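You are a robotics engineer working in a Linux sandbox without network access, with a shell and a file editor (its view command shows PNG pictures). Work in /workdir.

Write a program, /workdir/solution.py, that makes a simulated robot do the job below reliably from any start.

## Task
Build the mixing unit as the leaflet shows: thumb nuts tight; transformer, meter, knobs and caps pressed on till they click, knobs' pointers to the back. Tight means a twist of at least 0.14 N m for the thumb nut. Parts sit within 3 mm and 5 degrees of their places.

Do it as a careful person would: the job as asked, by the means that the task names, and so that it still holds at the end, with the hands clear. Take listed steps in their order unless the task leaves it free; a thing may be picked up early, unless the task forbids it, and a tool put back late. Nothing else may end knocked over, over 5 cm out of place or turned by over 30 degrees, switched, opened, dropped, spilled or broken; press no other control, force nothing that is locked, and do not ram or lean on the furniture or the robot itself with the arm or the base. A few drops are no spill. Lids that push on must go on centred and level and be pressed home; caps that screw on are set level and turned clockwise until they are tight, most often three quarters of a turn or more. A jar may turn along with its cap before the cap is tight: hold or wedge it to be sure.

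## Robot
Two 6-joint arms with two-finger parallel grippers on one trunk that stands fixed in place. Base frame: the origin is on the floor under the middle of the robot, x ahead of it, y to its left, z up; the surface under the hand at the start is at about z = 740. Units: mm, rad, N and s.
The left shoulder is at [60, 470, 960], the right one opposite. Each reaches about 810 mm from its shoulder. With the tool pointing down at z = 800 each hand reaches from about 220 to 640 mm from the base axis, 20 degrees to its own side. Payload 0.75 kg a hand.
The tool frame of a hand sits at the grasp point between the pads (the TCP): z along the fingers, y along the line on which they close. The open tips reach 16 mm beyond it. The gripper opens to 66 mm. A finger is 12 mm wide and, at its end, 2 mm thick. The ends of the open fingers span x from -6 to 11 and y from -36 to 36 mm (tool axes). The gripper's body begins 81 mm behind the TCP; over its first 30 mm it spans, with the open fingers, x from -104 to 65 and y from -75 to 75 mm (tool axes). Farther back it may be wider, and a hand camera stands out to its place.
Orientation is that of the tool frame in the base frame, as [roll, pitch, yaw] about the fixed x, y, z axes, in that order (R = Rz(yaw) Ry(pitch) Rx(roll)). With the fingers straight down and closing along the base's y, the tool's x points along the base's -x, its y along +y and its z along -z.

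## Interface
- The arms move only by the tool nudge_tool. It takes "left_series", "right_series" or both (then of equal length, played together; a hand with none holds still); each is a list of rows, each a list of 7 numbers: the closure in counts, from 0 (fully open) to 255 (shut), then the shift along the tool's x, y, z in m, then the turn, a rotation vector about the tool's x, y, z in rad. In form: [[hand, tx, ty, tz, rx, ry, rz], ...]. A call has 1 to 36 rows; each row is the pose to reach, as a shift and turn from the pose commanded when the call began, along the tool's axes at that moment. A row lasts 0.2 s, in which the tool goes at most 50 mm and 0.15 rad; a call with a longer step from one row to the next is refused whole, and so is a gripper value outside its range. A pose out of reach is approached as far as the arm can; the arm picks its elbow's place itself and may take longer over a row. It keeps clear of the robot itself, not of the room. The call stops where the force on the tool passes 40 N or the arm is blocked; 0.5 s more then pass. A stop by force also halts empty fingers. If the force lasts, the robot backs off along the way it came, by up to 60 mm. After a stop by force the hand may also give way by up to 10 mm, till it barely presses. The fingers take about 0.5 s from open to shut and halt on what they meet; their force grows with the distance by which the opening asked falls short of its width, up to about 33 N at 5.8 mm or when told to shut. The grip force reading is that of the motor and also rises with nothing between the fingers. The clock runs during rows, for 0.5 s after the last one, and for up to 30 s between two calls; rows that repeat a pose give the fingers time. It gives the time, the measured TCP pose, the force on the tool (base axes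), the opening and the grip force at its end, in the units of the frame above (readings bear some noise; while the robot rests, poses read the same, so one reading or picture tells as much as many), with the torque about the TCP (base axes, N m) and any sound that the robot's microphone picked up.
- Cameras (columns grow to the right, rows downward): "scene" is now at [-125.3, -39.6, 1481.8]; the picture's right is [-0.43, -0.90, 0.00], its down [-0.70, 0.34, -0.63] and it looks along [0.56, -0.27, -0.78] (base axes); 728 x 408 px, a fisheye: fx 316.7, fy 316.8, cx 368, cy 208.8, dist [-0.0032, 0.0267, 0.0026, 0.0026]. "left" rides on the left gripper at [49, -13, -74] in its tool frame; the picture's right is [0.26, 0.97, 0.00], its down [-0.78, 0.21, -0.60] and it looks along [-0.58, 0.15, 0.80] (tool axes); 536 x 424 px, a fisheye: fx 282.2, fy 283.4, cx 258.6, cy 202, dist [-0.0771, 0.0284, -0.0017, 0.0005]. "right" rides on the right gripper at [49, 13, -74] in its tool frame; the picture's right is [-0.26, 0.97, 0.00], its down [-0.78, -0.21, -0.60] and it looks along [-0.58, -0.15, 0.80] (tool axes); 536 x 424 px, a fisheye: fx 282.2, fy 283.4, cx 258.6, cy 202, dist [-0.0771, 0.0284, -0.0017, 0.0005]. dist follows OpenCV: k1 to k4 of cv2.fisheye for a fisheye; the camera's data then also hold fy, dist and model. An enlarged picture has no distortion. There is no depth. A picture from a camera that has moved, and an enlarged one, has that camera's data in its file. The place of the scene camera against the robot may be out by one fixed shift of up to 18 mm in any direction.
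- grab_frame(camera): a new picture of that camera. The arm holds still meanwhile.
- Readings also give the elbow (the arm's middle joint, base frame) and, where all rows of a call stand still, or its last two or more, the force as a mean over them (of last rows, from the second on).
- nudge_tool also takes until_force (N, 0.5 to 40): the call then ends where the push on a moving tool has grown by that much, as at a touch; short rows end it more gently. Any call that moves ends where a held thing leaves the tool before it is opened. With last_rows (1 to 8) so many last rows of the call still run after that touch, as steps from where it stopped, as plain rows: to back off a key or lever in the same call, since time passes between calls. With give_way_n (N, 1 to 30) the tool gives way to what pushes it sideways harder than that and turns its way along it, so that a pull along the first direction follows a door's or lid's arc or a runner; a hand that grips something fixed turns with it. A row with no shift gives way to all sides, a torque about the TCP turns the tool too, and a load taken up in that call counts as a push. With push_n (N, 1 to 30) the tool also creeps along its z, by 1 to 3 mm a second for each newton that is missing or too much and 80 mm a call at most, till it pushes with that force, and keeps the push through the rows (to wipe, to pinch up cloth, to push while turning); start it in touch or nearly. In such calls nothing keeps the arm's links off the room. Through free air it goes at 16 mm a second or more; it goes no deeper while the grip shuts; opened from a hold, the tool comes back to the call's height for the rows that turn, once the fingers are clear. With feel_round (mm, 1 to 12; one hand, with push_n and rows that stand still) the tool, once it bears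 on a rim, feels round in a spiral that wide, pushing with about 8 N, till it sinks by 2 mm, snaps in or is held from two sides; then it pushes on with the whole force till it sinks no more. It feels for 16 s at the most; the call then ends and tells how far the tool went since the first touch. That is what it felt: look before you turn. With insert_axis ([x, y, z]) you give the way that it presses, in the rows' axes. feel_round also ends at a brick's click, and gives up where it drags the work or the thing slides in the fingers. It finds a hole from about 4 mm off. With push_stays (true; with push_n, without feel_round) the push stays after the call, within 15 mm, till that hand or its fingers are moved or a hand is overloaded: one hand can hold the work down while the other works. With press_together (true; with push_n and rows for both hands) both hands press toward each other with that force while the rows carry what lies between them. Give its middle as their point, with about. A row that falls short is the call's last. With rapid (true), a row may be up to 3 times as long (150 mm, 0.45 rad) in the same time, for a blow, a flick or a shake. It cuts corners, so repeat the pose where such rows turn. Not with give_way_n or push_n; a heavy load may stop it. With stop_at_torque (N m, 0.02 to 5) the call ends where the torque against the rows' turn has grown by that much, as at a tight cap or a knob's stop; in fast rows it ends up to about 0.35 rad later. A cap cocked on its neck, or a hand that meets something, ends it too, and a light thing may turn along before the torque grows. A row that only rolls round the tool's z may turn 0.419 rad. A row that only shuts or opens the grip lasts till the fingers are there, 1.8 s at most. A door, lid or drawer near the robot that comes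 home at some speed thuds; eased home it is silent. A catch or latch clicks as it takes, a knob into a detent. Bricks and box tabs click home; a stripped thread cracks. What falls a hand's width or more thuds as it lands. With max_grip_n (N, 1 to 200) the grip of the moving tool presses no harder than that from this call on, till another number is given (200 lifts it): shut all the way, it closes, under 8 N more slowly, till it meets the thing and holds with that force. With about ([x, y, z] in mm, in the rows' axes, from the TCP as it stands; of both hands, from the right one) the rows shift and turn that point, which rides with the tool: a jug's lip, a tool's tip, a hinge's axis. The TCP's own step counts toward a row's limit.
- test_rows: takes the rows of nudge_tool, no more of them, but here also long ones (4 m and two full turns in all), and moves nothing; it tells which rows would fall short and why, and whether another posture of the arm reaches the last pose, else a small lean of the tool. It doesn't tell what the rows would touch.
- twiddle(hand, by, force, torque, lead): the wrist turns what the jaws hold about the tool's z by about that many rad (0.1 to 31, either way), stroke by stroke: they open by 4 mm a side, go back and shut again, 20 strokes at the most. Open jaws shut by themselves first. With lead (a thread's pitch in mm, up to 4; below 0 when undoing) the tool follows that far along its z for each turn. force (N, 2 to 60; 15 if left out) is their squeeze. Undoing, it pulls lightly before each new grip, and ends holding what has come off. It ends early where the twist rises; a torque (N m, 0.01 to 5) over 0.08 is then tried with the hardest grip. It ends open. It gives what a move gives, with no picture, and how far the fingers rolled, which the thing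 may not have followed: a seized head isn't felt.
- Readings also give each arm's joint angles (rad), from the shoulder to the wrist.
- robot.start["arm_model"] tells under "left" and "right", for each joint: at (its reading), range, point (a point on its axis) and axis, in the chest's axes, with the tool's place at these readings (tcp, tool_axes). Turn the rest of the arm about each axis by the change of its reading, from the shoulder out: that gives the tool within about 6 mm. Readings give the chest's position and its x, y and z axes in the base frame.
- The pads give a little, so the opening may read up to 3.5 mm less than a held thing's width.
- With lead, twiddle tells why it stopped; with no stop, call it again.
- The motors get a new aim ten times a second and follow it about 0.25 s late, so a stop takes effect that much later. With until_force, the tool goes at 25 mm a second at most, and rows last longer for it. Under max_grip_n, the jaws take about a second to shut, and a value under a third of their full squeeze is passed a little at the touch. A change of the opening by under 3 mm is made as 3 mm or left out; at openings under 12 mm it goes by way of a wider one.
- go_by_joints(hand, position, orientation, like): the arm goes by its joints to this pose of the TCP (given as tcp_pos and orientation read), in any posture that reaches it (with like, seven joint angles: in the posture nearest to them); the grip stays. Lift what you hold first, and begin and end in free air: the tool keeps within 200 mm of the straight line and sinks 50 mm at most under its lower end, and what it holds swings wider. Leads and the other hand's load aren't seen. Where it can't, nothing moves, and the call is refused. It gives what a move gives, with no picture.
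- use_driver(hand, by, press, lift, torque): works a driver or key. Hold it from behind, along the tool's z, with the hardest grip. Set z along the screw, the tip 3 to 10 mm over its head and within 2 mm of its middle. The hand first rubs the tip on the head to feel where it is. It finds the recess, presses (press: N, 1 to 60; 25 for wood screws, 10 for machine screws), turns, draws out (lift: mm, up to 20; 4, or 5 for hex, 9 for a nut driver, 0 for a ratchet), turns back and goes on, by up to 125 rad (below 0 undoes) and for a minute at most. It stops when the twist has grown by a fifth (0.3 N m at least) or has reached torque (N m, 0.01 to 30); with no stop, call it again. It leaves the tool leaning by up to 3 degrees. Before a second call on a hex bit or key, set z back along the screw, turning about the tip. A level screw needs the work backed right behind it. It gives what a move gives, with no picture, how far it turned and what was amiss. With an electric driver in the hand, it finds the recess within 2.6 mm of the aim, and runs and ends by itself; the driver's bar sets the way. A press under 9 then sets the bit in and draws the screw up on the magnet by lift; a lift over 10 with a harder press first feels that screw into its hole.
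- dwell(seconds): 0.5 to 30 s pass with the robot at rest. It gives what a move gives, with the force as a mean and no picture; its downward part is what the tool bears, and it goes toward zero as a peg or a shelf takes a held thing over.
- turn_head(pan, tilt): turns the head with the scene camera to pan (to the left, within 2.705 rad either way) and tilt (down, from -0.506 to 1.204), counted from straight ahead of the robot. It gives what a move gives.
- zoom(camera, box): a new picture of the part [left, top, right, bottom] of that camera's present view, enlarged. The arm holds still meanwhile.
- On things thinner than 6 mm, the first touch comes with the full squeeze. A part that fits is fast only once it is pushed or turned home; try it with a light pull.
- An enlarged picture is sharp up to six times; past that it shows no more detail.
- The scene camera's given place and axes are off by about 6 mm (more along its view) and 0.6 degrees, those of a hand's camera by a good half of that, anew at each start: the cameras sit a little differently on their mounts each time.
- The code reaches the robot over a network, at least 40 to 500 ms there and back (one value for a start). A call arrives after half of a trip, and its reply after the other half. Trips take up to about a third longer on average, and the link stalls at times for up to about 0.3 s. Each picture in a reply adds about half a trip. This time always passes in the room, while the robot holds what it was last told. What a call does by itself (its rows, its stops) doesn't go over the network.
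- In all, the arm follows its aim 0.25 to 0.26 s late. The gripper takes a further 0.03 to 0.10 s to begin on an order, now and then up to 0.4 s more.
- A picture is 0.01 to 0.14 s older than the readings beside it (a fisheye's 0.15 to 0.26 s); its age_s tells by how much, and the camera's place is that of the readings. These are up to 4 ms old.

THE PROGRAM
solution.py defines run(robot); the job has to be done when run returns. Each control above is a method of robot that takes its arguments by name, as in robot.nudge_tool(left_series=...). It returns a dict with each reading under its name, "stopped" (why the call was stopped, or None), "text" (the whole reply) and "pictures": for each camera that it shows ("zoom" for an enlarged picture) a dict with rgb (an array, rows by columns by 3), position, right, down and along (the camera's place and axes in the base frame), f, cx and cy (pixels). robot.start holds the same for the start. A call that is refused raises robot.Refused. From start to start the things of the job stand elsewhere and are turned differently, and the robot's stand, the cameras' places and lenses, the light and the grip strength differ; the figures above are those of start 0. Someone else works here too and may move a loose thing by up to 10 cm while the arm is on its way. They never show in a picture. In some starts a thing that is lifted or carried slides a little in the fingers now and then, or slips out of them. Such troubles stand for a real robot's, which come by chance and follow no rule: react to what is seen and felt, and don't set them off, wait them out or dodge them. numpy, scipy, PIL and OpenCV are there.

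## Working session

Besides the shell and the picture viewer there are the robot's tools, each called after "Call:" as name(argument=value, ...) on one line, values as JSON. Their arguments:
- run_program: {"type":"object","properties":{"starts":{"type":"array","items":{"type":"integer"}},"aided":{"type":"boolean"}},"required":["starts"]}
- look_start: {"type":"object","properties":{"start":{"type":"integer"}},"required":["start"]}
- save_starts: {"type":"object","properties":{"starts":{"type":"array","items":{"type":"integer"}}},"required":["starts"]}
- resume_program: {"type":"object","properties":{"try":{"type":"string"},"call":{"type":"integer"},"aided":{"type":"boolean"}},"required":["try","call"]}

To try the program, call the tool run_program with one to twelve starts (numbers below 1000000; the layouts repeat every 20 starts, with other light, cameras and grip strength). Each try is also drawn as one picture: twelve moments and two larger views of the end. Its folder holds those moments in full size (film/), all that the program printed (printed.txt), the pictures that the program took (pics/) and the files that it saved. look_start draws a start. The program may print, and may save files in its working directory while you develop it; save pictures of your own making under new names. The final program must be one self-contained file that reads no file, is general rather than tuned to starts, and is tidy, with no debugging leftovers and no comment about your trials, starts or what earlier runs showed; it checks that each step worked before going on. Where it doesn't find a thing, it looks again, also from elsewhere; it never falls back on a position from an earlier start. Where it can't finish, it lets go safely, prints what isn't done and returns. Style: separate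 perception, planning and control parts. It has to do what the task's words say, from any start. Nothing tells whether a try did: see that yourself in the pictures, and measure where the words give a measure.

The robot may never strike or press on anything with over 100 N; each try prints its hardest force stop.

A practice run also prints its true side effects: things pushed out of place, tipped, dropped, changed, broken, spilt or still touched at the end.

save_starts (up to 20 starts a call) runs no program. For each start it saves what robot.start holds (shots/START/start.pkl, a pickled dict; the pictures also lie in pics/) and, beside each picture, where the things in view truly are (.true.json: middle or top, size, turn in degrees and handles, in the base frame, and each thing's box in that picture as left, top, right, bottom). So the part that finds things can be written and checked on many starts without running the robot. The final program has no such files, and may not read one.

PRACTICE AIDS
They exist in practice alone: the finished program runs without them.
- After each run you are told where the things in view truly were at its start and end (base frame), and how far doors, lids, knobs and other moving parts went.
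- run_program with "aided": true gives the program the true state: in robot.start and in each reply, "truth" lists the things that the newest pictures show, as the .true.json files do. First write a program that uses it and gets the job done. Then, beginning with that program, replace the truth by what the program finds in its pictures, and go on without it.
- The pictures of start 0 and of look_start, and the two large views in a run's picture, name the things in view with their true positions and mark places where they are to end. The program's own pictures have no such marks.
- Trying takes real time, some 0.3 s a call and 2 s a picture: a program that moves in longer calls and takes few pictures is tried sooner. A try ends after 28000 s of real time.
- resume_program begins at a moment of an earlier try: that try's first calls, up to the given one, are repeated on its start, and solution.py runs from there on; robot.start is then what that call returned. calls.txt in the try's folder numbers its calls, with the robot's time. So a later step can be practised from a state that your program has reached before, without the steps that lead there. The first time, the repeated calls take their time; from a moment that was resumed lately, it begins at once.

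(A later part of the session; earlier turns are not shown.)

Call:
run_program(starts=[222,225,231,239,242,245,251,259,246,255,256], aided=true)

```text
start 222: the program ran to its end; ended at 966 s after 503 calls; force stops 0; side effects: none; picture: runs/045_start222/film.png
truly, at the start (base frame, mm): circuit board middle [584.0, 57.0, 771.0], turned -90.0 degrees; mixing unit panel middle [579.0, -548.0, 766.0], turned -90.0 degrees; copper transformer middle [362.0, 188.0, 760.0], turned 95.0 degrees; level meter middle [452.0, 191.0, 760.0], turned 114.0 degrees; gain knob middle [441.0, -554.0, 756.0], turned 96.0 degrees; fader cap middle [321.0, -633.0, 747.0], turned -160.0 degrees; thumb nut middle [373.0, 36.0, 754.0], turned 95.0 degrees; gain knob middle [344.0, -518.0, 756.0], turned -84.0 degrees; fader cap middle [410.0, -662.0, 755.0], turned 123.0 degrees; thumb nut middle [348.0, 114.0, 754.0], turned 90.0 degrees; gain knob middle [460.0, -674.0, 756.0], turned 43.0 degrees; fader cap middle [406.0, -489.0, 755.0], turned -76.0 degrees; thumb nut middle [426.0, 79.0, 754.0], turned -131.0 degrees; gain knob middle [399.0, -602.0, 756.0], turned -163.0 degrees; thumb nut middle [360.0, -16.0, 754.0], turned -178.0 degrees; master knob middle [429.0, -16.0, 756.0], turned -143.0 degrees
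truly, at the end (base frame, mm): circuit board middle [449.0, -155.0, 783.0], turned -112.0 degrees; mixing unit panel middle [623.0, -571.0, 766.0], turned -76.0 degrees; copper transformer middle [513.0, -152.0, 774.0], turned 26.0 degrees; level meter middle [447.0, -234.0, 779.0], turned -112.0 degrees; fader cap middle [321.0, -633.0, 747.0], turned -160.0 degrees; thumb nut middle [373.0, 36.0, 754.0], turned 95.0 degrees; gain knob middle [344.0, -518.0, 756.0], turned -84.0 degrees; fader cap middle [410.0, -662.0, 755.0], turned 123.0 degrees; thumb nut middle [348.0, 114.0, 754.0], turned 90.0 degrees; gain knob middle [460.0, -674.0, 756.0], turned 43.0 degrees; thumb nut middle [426.0, 79.0, 754.0], turned -131.0 degrees; gain knob middle [399.0, -602.0, 756.0], turned -163.0 degrees; thumb nut middle [360.0, -16.0, 754.0], turned -178.0 degrees; master knob middle [442.0, 18.0, 756.0], turned -114.0 degrees
truly, parts that move: teal mailer left front ear turns from 90 (shut) to 0 (open) degrees: -0 at the start, -0 to -0 on the way, -0 at the end; teal mailer front wall turns from 90 (shut) to 0 (open) degrees: 0 at the start, 0 to 0 on the way, 0 at the end; teal mailer right front ear turns from 90 (shut) to 0 (open) degrees: -0 at the start, -0 to -0 on the way, -0 at the end
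Trouble: the hand was stopped on its way.
Trouble: the hand was stopped on its way.
Trouble: the panel has turned in the fingers.
Trouble: the hand was stopped on its way.
Trouble: the case is not where it was.
Trouble: the hand was stopped on its way.
Not done: the panel and the 14 steps after it.

start 225: the program ran to its end; ended at 3038 s after 1848 calls; force stops 0; side effects: none; picture: runs/045_start225/film.png
truly, at the start (base frame, mm): circuit board middle [584.0, 107.0, 771.0], turned -90.0 degrees; mixing unit panel middle [579.0, -498.0, 766.0], turned -90.0 degrees; copper transformer middle [385.0, 194.0, 760.0], turned 180.0 degrees; level meter middle [435.0, 218.0, 760.0], turned -9.0 degrees; gain knob middle [446.0, -540.0, 756.0], turned 177.0 degrees; fader cap middle [457.0, -504.0, 755.0], turned -122.0 degrees; thumb nut middle [391.0, 238.0, 754.0], turned 170.0 degrees; gain knob middle [453.0, -400.0, 756.0], turned 80.0 degrees; fader cap middle [401.0, -652.0, 747.0], turned 51.0 degrees; thumb nut middle [380.0, 29.0, 754.0], turned -28.0 degrees; gain knob middle [352.0, -625.0, 756.0], turned -73.0 degrees; fader cap middle [398.0, -438.0, 755.0], turned -86.0 degrees; thumb nut middle [351.0, 233.0, 754.0], turned -6.0 degrees; gain knob middle [343.0, -565.0, 756.0], turned -171.0 degrees; fader cap middle [377.0, -490.0, 755.0], turned -14.0 degrees; thumb nut middle [350.0, 75.0, 754.0], turned -57.0 degrees
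truly, at the end (base frame, mm): circuit board middle [489.0, -190.0, 783.0], turned -87.0 degrees; mixing unit panel middle [490.0, -190.0, 809.0], turned -87.0 degrees; level meter middle [521.0, -263.0, 779.0], turned -87.0 degrees; thumb nut middle [408.0, -76.0, 801.0], turned 158.0 degrees; fader cap middle [437.0, -185.0, 803.0], turned -87.0 degrees; thumb nut middle [572.0, -303.0, 801.0], turned -72.0 degrees; fader cap middle [455.0, -220.0, 803.0], turned -87.0 degrees; thumb nut middle [562.0, -69.0, 801.0], turned -98.0 degrees; master knob middle [453.0, -266.0, 804.0], turned -88.0 degrees
truly, parts that move: teal mailer front wall turns from 90 (shut) to 0 (open) degrees: 0 at the start, 0 to 0 on the way, 0 at the end; teal mailer right front ear turns from 90 (shut) to 0 (open) degrees: -0 at the start, -0 to -0 on the way, -0 at the end; teal mailer left front ear turns from 90 (shut) to 0 (open) degrees: -0 at the start, -0 to -0 on the way, -0 at the end
Trouble: the hand was stopped on its way.

start 231: the program ran to its end; ended at 1538 s after 859 calls; force stops 0; side effects: none; picture: runs/045_start231/film.png
truly, at the start (base frame, mm): circuit board middle [484.0, 107.0, 771.0], turned -90.0 degrees; mixing unit panel middle [479.0, -498.0, 766.0], turned -90.0 degrees; copper transformer middle [371.0, 195.0, 760.0], turned 11.0 degrees; level meter middle [372.0, 119.0, 760.0], turned -35.0 degrees; gain knob middle [265.0, -655.0, 750.0], turned -174.0 degrees; fader cap middle [306.0, -643.0, 754.0], turned 40.0 degrees; thumb nut middle [414.0, 251.0, 749.0], turned 55.0 degrees; gain knob middle [346.0, -572.0, 756.0], turned 150.0 degrees; fader cap middle [312.0, -506.0, 755.0], turned -111.0 degrees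; thumb nut middle [323.0, 103.0, 754.0], turned -12.0 degrees; gain knob middle [269.0, -558.0, 756.0], turned 170.0 degrees; fader cap middle [264.0, -596.0, 755.0], turned -107.0 degrees; thumb nut middle [293.0, 176.0, 754.0], turned -54.0 degrees; gain knob middle [264.0, -511.0, 756.0], turned -114.0 degrees; fader cap middle [349.0, -469.0, 755.0], turned -107.0 degrees; thumb nut middle [300.0, 259.0, 750.0], turned 8.0 degrees
truly, at the end (base frame, mm): circuit board middle [397.0, -197.0, 783.0], turned -91.0 degrees; mixing unit panel middle [397.0, -197.0, 809.0], turned -91.0 degrees; level meter middle [424.0, -271.0, 779.0], turned -91.0 degrees; gain knob middle [265.0, -655.0, 750.0], turned -174.0 degrees; fader cap middle [305.0, -647.0, 752.0], turned 49.0 degrees; thumb nut middle [414.0, 251.0, 749.0], turned 57.0 degrees; gain knob middle [345.0, -572.0, 756.0], turned 150.0 degrees; thumb nut middle [475.0, -81.0, 801.0], turned -35.0 degrees; gain knob middle [268.0, -558.0, 756.0], turned 170.0 degrees; fader cap middle [263.0, -596.0, 755.0], turned -107.0 degrees; thumb nut middle [318.0, -312.0, 801.0], turned -109.0 degrees; gain knob middle [263.0, -511.0, 756.0], turned -114.0 degrees; thumb nut middle [300.0, 259.0, 750.0], turned 8.0 degrees; master knob middle [358.0, -19.0, 756.0], turned 125.0 degrees
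Trouble: the panel is not in the hand as it should be.
Trouble: the hand was stopped on its way.
Trouble: there is no free way for the arm.
Trouble: there is no free way for the arm.
Trouble: there is no free way for the arm.
Trouble: there is no free way for the arm.
Trouble: there is no free way for the arm.
Trouble: there is no free way for the arm.
Not done: the thumb nut at [  77. -117.] and the 11 steps after it.

start 239: the program ran to its end; ended at 2626 s after 1641 calls; force stops 0; side effects: none; picture: runs/045_start239/film.png
truly, at the start (base frame, mm): circuit board middle [534.0, 107.0, 771.0], turned -90.0 degrees; mixing unit panel middle [529.0, -498.0, 766.0], turned -90.0 degrees; copper transformer middle [305.0, 48.0, 760.0], turned 118.0 degrees; level meter middle [312.0, 249.0, 758.0], turned 160.0 degrees; gain knob middle [332.0, -616.0, 756.0], turned -147.0 degrees; fader cap middle [417.0, -648.0, 752.0], turned 6.0 degrees; thumb nut middle [416.0, 124.0, 754.0], turned 170.0 degrees; gain knob middle [379.0, -501.0, 756.0], turned 86.0 degrees; fader cap middle [398.0, -569.0, 755.0], turned 40.0 degrees; thumb nut middle [512.0, 240.0, 754.0], turned 124.0 degrees; gain knob middle [267.0, -516.0, 750.0], turned -92.0 degrees; fader cap middle [349.0, -558.0, 755.0], turned 114.0 degrees; thumb nut middle [357.0, 88.0, 754.0], turned -179.0 degrees; gain knob middle [296.0, -461.0, 756.0], turned -60.0 degrees; fader cap middle [296.0, -406.0, 755.0], turned 84.0 degrees; thumb nut middle [332.0, 194.0, 754.0], turned -44.0 degrees
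truly, at the end (base frame, mm): circuit board middle [448.0, -201.0, 783.0], turned -87.0 degrees; mixing unit panel middle [450.0, -200.0, 809.0], turned -87.0 degrees; level meter middle [480.0, -273.0, 779.0], turned -87.0 degrees; gain knob middle [466.0, -120.0, 804.0], turned -88.0 degrees; fader cap middle [398.0, -123.0, 803.0], turned 93.0 degrees; gain knob middle [468.0, -156.0, 804.0], turned -86.0 degrees; fader cap middle [416.0, -159.0, 803.0], turned 94.0 degrees; thumb nut middle [366.0, -88.0, 801.0], turned 91.0 degrees; gain knob middle [470.0, -192.0, 804.0], turned -88.0 degrees; fader cap middle [396.0, -196.0, 803.0], turned 94.0 degrees; thumb nut middle [520.0, -80.0, 801.0], turned -133.0 degrees; fader cap middle [414.0, -231.0, 803.0], turned 94.0 degrees; thumb nut middle [532.0, -313.0, 801.0], turned -95.0 degrees; master knob middle [412.0, -277.0, 804.0], turned -88.0 degrees
truly, parts that move: teal mailer front wall turns from 90 (shut) to 0 (open) degrees: 0 at the start, 0 to 0 on the way, 0 at the end; teal mailer left front ear turns from 90 (shut) to 0 (open) degrees: -0 at the start, -0 to -0 on the way, -0 at the end
Trouble: something was moved during the calibration.
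Trouble: the fingers did not close on the green gain knob as they should.
Trouble: the arm was stopped on its way.

start 242: the program ran to its end; ended at 2687 s after 1588 calls; force stops 0; side effects: none; picture: runs/045_start242/film.png
truly, at the start (base frame, mm): circuit board middle [584.0, 57.0, 771.0], turned -90.0 degrees; mixing unit panel middle [579.0, -548.0, 766.0], turned -90.0 degrees; copper transformer middle [362.0, 188.0, 760.0], turned 95.0 degrees; level meter middle [452.0, 191.0, 760.0], turned 114.0 degrees; gain knob middle [441.0, -554.0, 756.0], turned 96.0 degrees; fader cap middle [322.0, -633.0, 747.0], turned -160.0 degrees; thumb nut middle [373.0, 36.0, 754.0], turned 95.0 degrees; gain knob middle [344.0, -518.0, 756.0], turned -84.0 degrees; fader cap middle [410.0, -662.0, 755.0], turned 123.0 degrees; thumb nut middle [348.0, 114.0, 754.0], turned 90.0 degrees; gain knob middle [460.0, -674.0, 756.0], turned 43.0 degrees; fader cap middle [406.0, -489.0, 755.0], turned -76.0 degrees; thumb nut middle [426.0, 79.0, 754.0], turned -131.0 degrees; gain knob middle [399.0, -602.0, 756.0], turned -163.0 degrees; fader cap middle [450.0, -440.0, 755.0], turned -94.0 degrees; thumb nut middle [360.0, -16.0, 754.0], turned -178.0 degrees
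truly, at the end (base frame, mm): circuit board middle [516.0, -244.0, 783.0], turned -88.0 degrees; mixing unit panel middle [517.0, -244.0, 809.0], turned -88.0 degrees; level meter middle [546.0, -318.0, 779.0], turned -89.0 degrees; gain knob middle [536.0, -164.0, 804.0], turned -88.0 degrees; fader cap middle [468.0, -166.0, 803.0], turned 91.0 degrees; gain knob middle [537.0, -200.0, 804.0], turned -89.0 degrees; fader cap middle [485.0, -201.0, 803.0], turned 92.0 degrees; thumb nut middle [597.0, -359.0, 801.0], turned 36.0 degrees; fader cap middle [464.0, -238.0, 803.0], turned -88.0 degrees; thumb nut middle [437.0, -129.0, 801.0], turned -160.0 degrees; gain knob middle [539.0, -272.0, 804.0], turned -88.0 degrees; fader cap middle [481.0, -273.0, 803.0], turned -88.0 degrees; thumb nut middle [591.0, -125.0, 801.0], turned 157.0 degrees; master knob middle [479.0, -320.0, 804.0], turned -89.0 degrees
truly, parts that move: teal mailer left front ear turns from 90 (shut) to 0 (open) degrees: -0 at the start, -0 to -0 on the way, -0 at the end; teal mailer front wall turns from 90 (shut) to 0 (open) degrees: 0 at the start, 0 to 0 on the way, 0 at the end; teal mailer right front ear turns from 90 (shut) to 0 (open) degrees: -0 at the start, -0 to -0 on the way, -0 at the end

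start 245: the program ran to its end; ended at 2366 s after 1555 calls; force stops 0; side effects: none; picture: runs/045_start245/film.png
truly, at the start (base frame, mm): circuit board middle [584.0, 107.0, 771.0], turned -90.0 degrees; mixing unit panel middle [579.0, -498.0, 766.0], turned -90.0 degrees; copper transformer middle [385.0, 194.0, 760.0], turned 180.0 degrees; level meter middle [435.0, 218.0, 760.0], turned -9.0 degrees; gain knob middle [446.0, -540.0, 756.0], turned 177.0 degrees; fader cap middle [457.0, -504.0, 755.0], turned -122.0 degrees; thumb nut middle [391.0, 238.0, 754.0], turned 170.0 degrees; gain knob middle [453.0, -400.0, 756.0], turned 80.0 degrees; fader cap middle [401.0, -652.0, 747.0], turned 51.0 degrees; thumb nut middle [380.0, 29.0, 754.0], turned -28.0 degrees; gain knob middle [352.0, -625.0, 756.0], turned -73.0 degrees; fader cap middle [398.0, -438.0, 755.0], turned -86.0 degrees; thumb nut middle [351.0, 233.0, 754.0], turned -6.0 degrees; gain knob middle [343.0, -565.0, 756.0], turned -171.0 degrees; fader cap middle [377.0, -490.0, 755.0], turned -14.0 degrees; thumb nut middle [350.0, 75.0, 754.0], turned -57.0 degrees
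truly, at the end (base frame, mm): circuit board middle [412.0, -235.0, 783.0], turned -91.0 degrees; mixing unit panel middle [413.0, -235.0, 809.0], turned -91.0 degrees; level meter middle [439.0, -309.0, 779.0], turned -90.0 degrees; gain knob middle [435.0, -155.0, 804.0], turned -91.0 degrees; thumb nut middle [337.0, -116.0, 801.0], turned 137.0 degrees; fader cap middle [401.0, -652.0, 747.0], turned 51.0 degrees; thumb nut middle [491.0, -118.0, 801.0], turned -69.0 degrees; gain knob middle [351.0, -626.0, 756.0], turned -73.0 degrees; fader cap middle [397.0, -439.0, 755.0], turned -86.0 degrees; gain knob middle [342.0, -566.0, 756.0], turned -171.0 degrees; fader cap middle [376.0, -491.0, 755.0], turned -14.0 degrees; thumb nut middle [333.0, -350.0, 801.0], turned -119.0 degrees; master knob middle [371.0, -308.0, 804.0], turned -91.0 degrees
truly, parts that move: teal mailer left front ear turns from 90 (shut) to 0 (open) degrees: -0 at the start, -0 to -0 on the way, -0 at the end; teal mailer front wall turns from 90 (shut) to 0 (open) degrees: 0 at the start, 0 to 0 on the way, 0 at the end; teal mailer right front ear turns from 90 (shut) to 0 (open) degrees: -0 at the start, -0 to -0 on the way, -0 at the end
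Trouble: the hand was stopped on its way.
Trouble: no yellow gain knob is to be seen.
Trouble: no yellow gain knob is to be seen.
Trouble: no yellow gain knob is to be seen.
Trouble: no yellow gain knob is to be seen.
Trouble: no yellow gain knob is to be seen.
Trouble: no yellow gain knob is to be seen.
Not done: the yellow gain knob at [22. 44.] and the 7 steps after it.

start 251: the program ran to its end; ended at 1672 s after 826 calls; force stops 0; side effects: none; picture: runs/045_start251/film.png
truly, at the start (base frame, mm): circuit board middle [484.0, 107.0, 771.0], turned -90.0 degrees; mixing unit panel middle [479.0, -498.0, 766.0], turned -90.0 degrees; copper transformer middle [371.0, 195.0, 760.0], turned 11.0 degrees; level meter middle [372.0, 119.0, 760.0], turned -35.0 degrees; gain knob middle [265.0, -655.0, 750.0], turned -174.0 degrees; fader cap middle [306.0, -643.0, 754.0], turned 40.0 degrees; thumb nut middle [414.0, 251.0, 749.0], turned 55.0 degrees; gain knob middle [346.0, -572.0, 756.0], turned 150.0 degrees; fader cap middle [312.0, -506.0, 755.0], turned -111.0 degrees; thumb nut middle [323.0, 103.0, 754.0], turned -12.0 degrees; gain knob middle [269.0, -558.0, 756.0], turned 170.0 degrees; fader cap middle [264.0, -596.0, 755.0], turned -107.0 degrees; thumb nut middle [293.0, 176.0, 754.0], turned -54.0 degrees; gain knob middle [264.0, -511.0, 756.0], turned -114.0 degrees; fader cap middle [349.0, -469.0, 755.0], turned -107.0 degrees; thumb nut middle [300.0, 259.0, 750.0], turned 8.0 degrees
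truly, at the end (base frame, mm): circuit board middle [397.0, -196.0, 783.0], turned -90.0 degrees; mixing unit panel middle [398.0, -196.0, 809.0], turned -90.0 degrees; level meter middle [424.0, -270.0, 779.0], turned -91.0 degrees; gain knob middle [265.0, -655.0, 750.0], turned -174.0 degrees; fader cap middle [305.0, -646.0, 752.0], turned 48.0 degrees; thumb nut middle [414.0, 252.0, 749.0], turned 55.0 degrees; gain knob middle [346.0, -572.0, 756.0], turned 150.0 degrees; fader cap middle [312.0, -506.0, 755.0], turned -111.0 degrees; thumb nut middle [475.0, -79.0, 801.0], turned 140.0 degrees; gain knob middle [269.0, -558.0, 756.0], turned 170.0 degrees; fader cap middle [264.0, -596.0, 755.0], turned -107.0 degrees; thumb nut middle [319.0, -312.0, 801.0], turned -75.0 degrees; gain knob middle [264.0, -511.0, 756.0], turned -114.0 degrees; fader cap middle [349.0, -469.0, 755.0], turned -107.0 degrees; thumb nut middle [300.0, 259.0, 750.0], turned 8.0 degrees; master knob middle [359.0, -19.0, 756.0], turned 125.0 degrees
Trouble: the arm was stopped on its way.
Trouble: there is no free way for the arm.
Trouble: there is no free way for the arm.
Trouble: there is no free way for the arm.
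Trouble: there is no free way for the arm.
Trouble: there is no free way for the arm.
Trouble: there is no free way for the arm.
Not done: the thumb nut at [  77. -117.] and the 11 steps after it.

start 259: the program ran to its end; ended at 2917 s after 1641 calls; force stops 0; side effects: none; picture: runs/045_start259/film.png
truly, at the start (base frame, mm): circuit board middle [534.0, 107.0, 771.0], turned -90.0 degrees; mixing unit panel middle [529.0, -498.0, 766.0], turned -90.0 degrees; copper transformer middle [305.0, 48.0, 760.0], turned 118.0 degrees; level meter middle [312.0, 249.0, 758.0], turned 160.0 degrees; gain knob middle [332.0, -616.0, 756.0], turned -147.0 degrees; fader cap middle [417.0, -648.0, 752.0], turned 6.0 degrees; thumb nut middle [416.0, 124.0, 754.0], turned 170.0 degrees; gain knob middle [379.0, -501.0, 756.0], turned 86.0 degrees; fader cap middle [398.0, -569.0, 755.0], turned 40.0 degrees; thumb nut middle [512.0, 240.0, 754.0], turned 124.0 degrees; gain knob middle [267.0, -516.0, 750.0], turned -92.0 degrees; fader cap middle [349.0, -558.0, 755.0], turned 114.0 degrees; thumb nut middle [357.0, 88.0, 754.0], turned -179.0 degrees; gain knob middle [296.0, -461.0, 756.0], turned -60.0 degrees; fader cap middle [296.0, -406.0, 755.0], turned 84.0 degrees; thumb nut middle [332.0, 194.0, 754.0], turned -44.0 degrees
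truly, at the end (base frame, mm): circuit board middle [468.0, -192.0, 783.0], turned -87.0 degrees; mixing unit panel middle [469.0, -192.0, 809.0], turned -87.0 degrees; level meter middle [499.0, -264.0, 779.0], turned -87.0 degrees; gain knob middle [486.0, -111.0, 804.0], turned -88.0 degrees; fader cap middle [418.0, -114.0, 803.0], turned 93.0 degrees; gain knob middle [488.0, -147.0, 804.0], turned -87.0 degrees; fader cap middle [436.0, -149.0, 803.0], turned 93.0 degrees; thumb nut middle [386.0, -78.0, 801.0], turned 124.0 degrees; gain knob middle [489.0, -183.0, 804.0], turned -88.0 degrees; fader cap middle [415.0, -186.0, 803.0], turned 93.0 degrees; thumb nut middle [540.0, -71.0, 801.0], turned 159.0 degrees; gain knob middle [491.0, -219.0, 804.0], turned -87.0 degrees; fader cap middle [433.0, -221.0, 803.0], turned 93.0 degrees; master knob middle [431.0, -267.0, 804.0], turned -88.0 degrees
Trouble: the board has slipped out of the fingers.

start 246: the program ran to its end; ended at 2450 s after 1474 calls; force stops 0; side effects: none; picture: runs/045_start246/film.png
truly, at the start (base frame, mm): circuit board middle [534.0, -43.0, 771.0], turned -90.0 degrees; mixing unit panel middle [529.0, -648.0, 766.0], turned -90.0 degrees; copper transformer middle [296.0, -14.0, 760.0], turned 95.0 degrees; level meter middle [445.0, 99.0, 758.0], turned -153.0 degrees; gain knob middle [271.0, -790.0, 750.0], turned 113.0 degrees; fader cap middle [379.0, -658.0, 755.0], turned -107.0 degrees; thumb nut middle [424.0, -54.0, 754.0], turned 115.0 degrees; gain knob middle [389.0, -533.0, 756.0], turned -98.0 degrees; fader cap middle [404.0, -776.0, 755.0], turned 10.0 degrees; thumb nut middle [510.0, 103.0, 750.0], turned 178.0 degrees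; gain knob middle [303.0, -677.0, 756.0], turned 69.0 degrees; fader cap middle [384.0, -727.0, 755.0], turned -124.0 degrees; thumb nut middle [372.0, -57.0, 754.0], turned -65.0 degrees; gain knob middle [340.0, -604.0, 756.0], turned -128.0 degrees; fader cap middle [294.0, -544.0, 755.0], turned 129.0 degrees; thumb nut middle [381.0, 52.0, 754.0], turned 46.0 degrees
truly, at the end (base frame, mm): circuit board middle [468.0, -344.0, 783.0], turned -89.0 degrees; mixing unit panel middle [468.0, -344.0, 809.0], turned -89.0 degrees; level meter middle [498.0, -417.0, 779.0], turned -88.0 degrees; fader cap middle [420.0, -265.0, 803.0], turned -88.0 degrees; thumb nut middle [394.0, -462.0, 801.0], turned 62.0 degrees; fader cap middle [437.0, -301.0, 803.0], turned 92.0 degrees; thumb nut middle [389.0, -228.0, 801.0], turned 25.0 degrees; fader cap middle [416.0, -337.0, 803.0], turned -88.0 degrees; thumb nut middle [543.0, -225.0, 801.0], turned -103.0 degrees; fader cap middle [433.0, -373.0, 803.0], turned 91.0 degrees; thumb nut middle [548.0, -459.0, 801.0], turned -40.0 degrees; master knob middle [430.0, -419.0, 804.0], turned -89.0 degrees
truly, parts that move: teal mailer front wall turns from 90 (shut) to 0 (open) degrees: 0 at the start, 0 to 0 on the way, 0 at the end; teal mailer left front ear turns from 90 (shut) to 0 (open) degrees: -0 at the start, -0 to -0 on the way, -0 at the end; teal mailer right front ear turns from 90 (shut) to 0 (open) degrees: -0 at the start, -0 to -0 on the way, -0 at the end
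Trouble: the panel has turned in the fingers.

start 255: the program ran to its end; ended at 1655 s after 937 calls; force stops 0; side effects: none; picture: runs/045_start255/film.png
truly, at the start (base frame, mm): circuit board middle [534.0, 157.0, 771.0], turned -90.0 degrees; mixing unit panel middle [529.0, -448.0, 766.0], turned -90.0 degrees; copper transformer middle [408.0, 110.0, 760.0], turned -108.0 degrees; level meter middle [341.0, 339.0, 752.0], turned 75.0 degrees; gain knob middle [397.0, -519.0, 756.0], turned -39.0 degrees; fader cap middle [354.0, -556.0, 755.0], turned -56.0 degrees; thumb nut middle [306.0, 110.0, 754.0], turned 148.0 degrees; gain knob middle [362.0, -333.0, 756.0], turned 29.0 degrees; fader cap middle [369.0, -383.0, 755.0], turned 38.0 degrees; thumb nut middle [383.0, 172.0, 754.0], turned -14.0 degrees; gain knob middle [307.0, -584.0, 756.0], turned -21.0 degrees; fader cap middle [358.0, -513.0, 755.0], turned -81.0 degrees; thumb nut middle [359.0, 280.0, 754.0], turned 99.0 degrees; gain knob middle [414.0, -388.0, 756.0], turned 163.0 degrees; fader cap middle [301.0, -367.0, 755.0], turned 147.0 degrees; thumb nut middle [440.0, 304.0, 750.0], turned -3.0 degrees
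truly, at the end (base frame, mm): circuit board middle [383.0, -181.0, 783.0], turned -88.0 degrees; mixing unit panel middle [381.0, -181.0, 809.0], turned -88.0 degrees; level meter middle [414.0, -254.0, 779.0], turned -87.0 degrees; gain knob middle [397.0, -519.0, 756.0], turned -39.0 degrees; fader cap middle [354.0, -556.0, 755.0], turned -56.0 degrees; thumb nut middle [455.0, -61.0, 801.0], turned 107.0 degrees; fader cap middle [369.0, -383.0, 755.0], turned 38.0 degrees; thumb nut middle [310.0, -301.0, 801.0], turned -50.0 degrees; gain knob middle [307.0, -584.0, 756.0], turned -21.0 degrees; fader cap middle [358.0, -513.0, 755.0], turned -81.0 degrees; thumb nut middle [292.0, 41.0, 754.0], turned 54.0 degrees; gain knob middle [414.0, -388.0, 756.0], turned 163.0 degrees; fader cap middle [301.0, -367.0, 755.0], turned 147.0 degrees; thumb nut middle [440.0, 304.0, 750.0], turned -3.0 degrees; master knob middle [398.0, 66.0, 756.0], turned 166.0 degrees
truly, parts that move: teal mailer front wall turns from 90 (shut) to 0 (open) degrees: 0 at the start, 0 to 0 on the way, 0 at the end
Trouble: the arm was stopped on its way.
Trouble: the hand was stopped on its way.
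Trouble: the hand was stopped on its way.
Trouble: the thumb nut is out of reach.
Trouble: the thumb nut is out of reach.
Trouble: the thumb nut is out of reach.
Trouble: the thumb nut is out of reach.
Trouble: the thumb nut is out of reach.
Not done: the thumb nut at [  77. -117.] and the 11 steps after it.

start 256: the program ran to its end; ended at 2770 s after 1626 calls; force stops 0; side effects: none; picture: runs/045_start256/film.png
truly, at the start (base frame, mm): circuit board middle [584.0, 57.0, 771.0], turned -90.0 degrees; mixing unit panel middle [579.0, -548.0, 766.0], turned -90.0 degrees; copper transformer middle [423.0, 184.0, 760.0], turned -52.0 degrees; level meter middle [478.0, 189.0, 760.0], turned -9.0 degrees; gain knob middle [423.0, -577.0, 756.0], turned 14.0 degrees; fader cap middle [396.0, -630.0, 755.0], turned -79.0 degrees; thumb nut middle [359.0, 158.0, 754.0], turned 131.0 degrees; gain knob middle [439.0, -433.0, 756.0], turned -98.0 degrees; fader cap middle [323.0, -554.0, 747.0], turned -36.0 degrees; thumb nut middle [340.0, 36.0, 754.0], turned 125.0 degrees; gain knob middle [454.0, -656.0, 756.0], turned 95.0 degrees; fader cap middle [377.0, -707.0, 747.0], turned -113.0 degrees; thumb nut middle [412.0, 39.0, 754.0], turned 31.0 degrees; gain knob middle [375.0, -568.0, 756.0], turned -135.0 degrees; fader cap middle [354.0, -433.0, 755.0], turned -128.0 degrees; thumb nut middle [483.0, 70.0, 754.0], turned 95.0 degrees
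truly, at the end (base frame, mm): circuit board middle [522.0, -236.0, 783.0], turned -88.0 degrees; mixing unit panel middle [523.0, -237.0, 809.0], turned -88.0 degrees; level meter middle [553.0, -309.0, 779.0], turned -88.0 degrees; gain knob middle [540.0, -155.0, 804.0], turned -88.0 degrees; fader cap middle [472.0, -158.0, 803.0], turned -87.0 degrees; thumb nut middle [440.0, -122.0, 801.0], turned 118.0 degrees; thumb nut middle [594.0, -116.0, 801.0], turned 69.0 degrees; fader cap middle [469.0, -230.0, 803.0], turned -87.0 degrees; fader cap middle [487.0, -266.0, 803.0], turned -86.0 degrees; thumb nut middle [604.0, -349.0, 801.0], turned 44.0 degrees; master knob middle [485.0, -312.0, 804.0], turned -87.0 degrees
truly, parts that move: teal mailer right front ear turns from 90 (shut) to 0 (open) degrees: -0 at the start, -0 to -0 on the way, -0 at the end; teal mailer left front ear turns from 90 (shut) to 0 (open) degrees: -0 at the start, -0 to -0 on the way, -0 at the end; teal mailer front wall turns from 90 (shut) to 0 (open) degrees: 0 at the start, 0 to 0 on the way, 0 at the end
Trouble: the board is not where it was.
```

```bash
cd /workdir; ls src dev | head -80; wc -l src/*.py; ls runs | tail -12
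```

```text
dev:
Tscene.npy
base0.py
build.py
d4.pkl
dips.py
e1.py
e10.py
e11.py
e12.py
e13.py
e14.py
e15.py
e16.py
e17.py
e18.py
e19.py
e2.py
e20.py
e21.py
e3.py
e4.py
e5.py
e6.py
e7.py
e8.py
e9.py
ed.py
g1.py
g10.py
g11.py
g12.py
g13.py
g14.py
g15.py
g16.py
g2.py
g3.py
g4.py
g5.py
g6.py
g7.py
g8.py
g9.py
h1.py
h2.py
h3.py
h4.py
h5.py
h6.py
h7.py
lay.py
lib.py
m1.py
m2.py
m3.py
m4.py
mont.py
names.py
o
p1.py
p2.py
p3.py
p4.py
p5.py
p6.py
p7.py
p8.py
q1.py
q2.py
q3.py
q4.py
r1.py
r10.py
r11.py
r12.py
r13.py
r14.py
r15.py
r16.py
   117 src/a_geometry.py
   121 src/b_shape.py
   294 src/c_things.py
   284 src/d_vision.py
    96 src/f_kinematics.py
    91 src/g_cameras.py
   199 src/h_control.py
   123 src/i_survey.py
   278 src/j_parts.py
   173 src/k_planning.py
   236 src/l_grips.py
   251 src/m_bench.py
   477 src/n_hand.py
   299 src/p_job.py
  3039 total
044_start222
045_start222
045_start225
045_start231
045_start239
045_start242
045_start245
045_start246
045_start251
045_start255
045_start256
045_start259
```

```bash
cd /workdir; for s in 222 231 245 251 255 225 239; do echo "=== $s"; grep -n ">>" runs/045_start$s/out.txt | cut -c1-220 | head -24; done
```

```text
=== 222
102:[275 604s]    >> nudge_tool heard: snap
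138:[343 676s]    >> nudge_tool heard: snap
151:[359 706s]    >> nudge_tool stopped in row 6 (right hand): the held thing left the tool; the commanded pose is now the measured one
162:[380 743s]    >> nudge_tool stopped in row 7 (right hand): the held thing left the tool; the commanded pose is now the measured one
204:[440 986s]    >> nudge_tool stopped in row 6 (right hand): the held thing left the tool; the commanded pose is now the measured one
232:[496 1259s]    >> nudge_tool stopped in row 6 (right hand): the held thing left the tool; the commanded pose is now the measured one
=== 231
97:[280 610s]    >> nudge_tool heard: snap
129:[339 680s]    >> nudge_tool heard: snap
163:[380 765s]    >> nudge_tool stopped in row 6 (right hand): the held thing left the tool; the commanded pose is now the measured one
=== 245
104:[280 546s]    >> nudge_tool heard: snap
138:[351 641s]    >> nudge_tool heard: snap
150:[367 665s]    >> nudge_tool stopped in row 7 (right hand): the held thing left the tool; the commanded pose is now the measured one
195:[426 787s]    >> nudge_tool stopped in row 6 (left hand): the arm was blocked (hand on something outside); the commanded pose is now the measured one
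477:[1187 1992s]    >> nudge_tool heard: snap
523:[1248 2051s]    >> nudge_tool heard: snap
=== 251
68:[206 563s]    >> nudge_tool stopped in row 18 (left hand): the held thing left the tool; the commanded pose is now the measured one
101:[281 686s]    >> nudge_tool heard: snap
133:[348 781s]    >> nudge_tool heard: snap
=== 255
96:[265 591s]    >> nudge_tool stopped in row 7 (left hand): the held thing left the tool; the commanded pose is now the measured one
117:[321 673s]    >> nudge_tool stopped in row 7 (right hand): the held thing left the tool; the commanded pose is now the measured one
140:[364 738s]    >> nudge_tool heard: snap
177:[425 815s]    >> nudge_tool heard: snap
380:[895 1636s]    >> nudge_tool stopped in row 7 (right hand): the held thing left the tool; the commanded pose is now the measured one
=== 225
128:[313 617s]    >> nudge_tool heard: snap
159:[376 689s]    >> nudge_tool heard: snap
429:[1027 1803s]    >> nudge_tool stopped in row 7 (left hand): the held thing left the tool; the commanded pose is now the measured one
585:[1328 2254s]    >> nudge_tool heard: snap
675:[1437 2392s]    >> nudge_tool heard: snap
771:[1553 2536s]    >> nudge_tool heard: snap
803:[1596 2576s]    >> nudge_tool heard: snap
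833:[1638 2613s]    >> nudge_tool heard: snap
854:[1672 2642s]    >> nudge_tool heard: snap
877:[1706 2678s]    >> nudge_tool heard: snap
901:[1742 2712s]    >> nudge_tool heard: snap
927:[1779 2747s]    >> nudge_tool heard: snap
=== 239
120:[340 690s]    >> nudge_tool heard: snap
146:[378 730s]    >> nudge_tool heard: snap
476:[1212 2028s]    >> nudge_tool heard: snap
503:[1249 2062s]    >> nudge_tool heard: snap
539:[1301 2114s]    >> nudge_tool heard: snap
592:[1413 2297s]    >> nudge_tool heard: snap
605:[1431 2311s]    >> nudge_tool heard: thud | stopped in row 13 (right hand): the held thing left the tool; the commanded pose is now the measured one
628:[1470 2352s]    >> nudge_tool heard: snap
650:[1503 2382s]    >> nudge_tool heard: snap
675:[1537 2412s]    >> nudge_tool heard: snap
697:[1569 2440s]    >> nudge_tool heard: snap
722:[1603 2473s]    >> nudge_tool heard: snap
```

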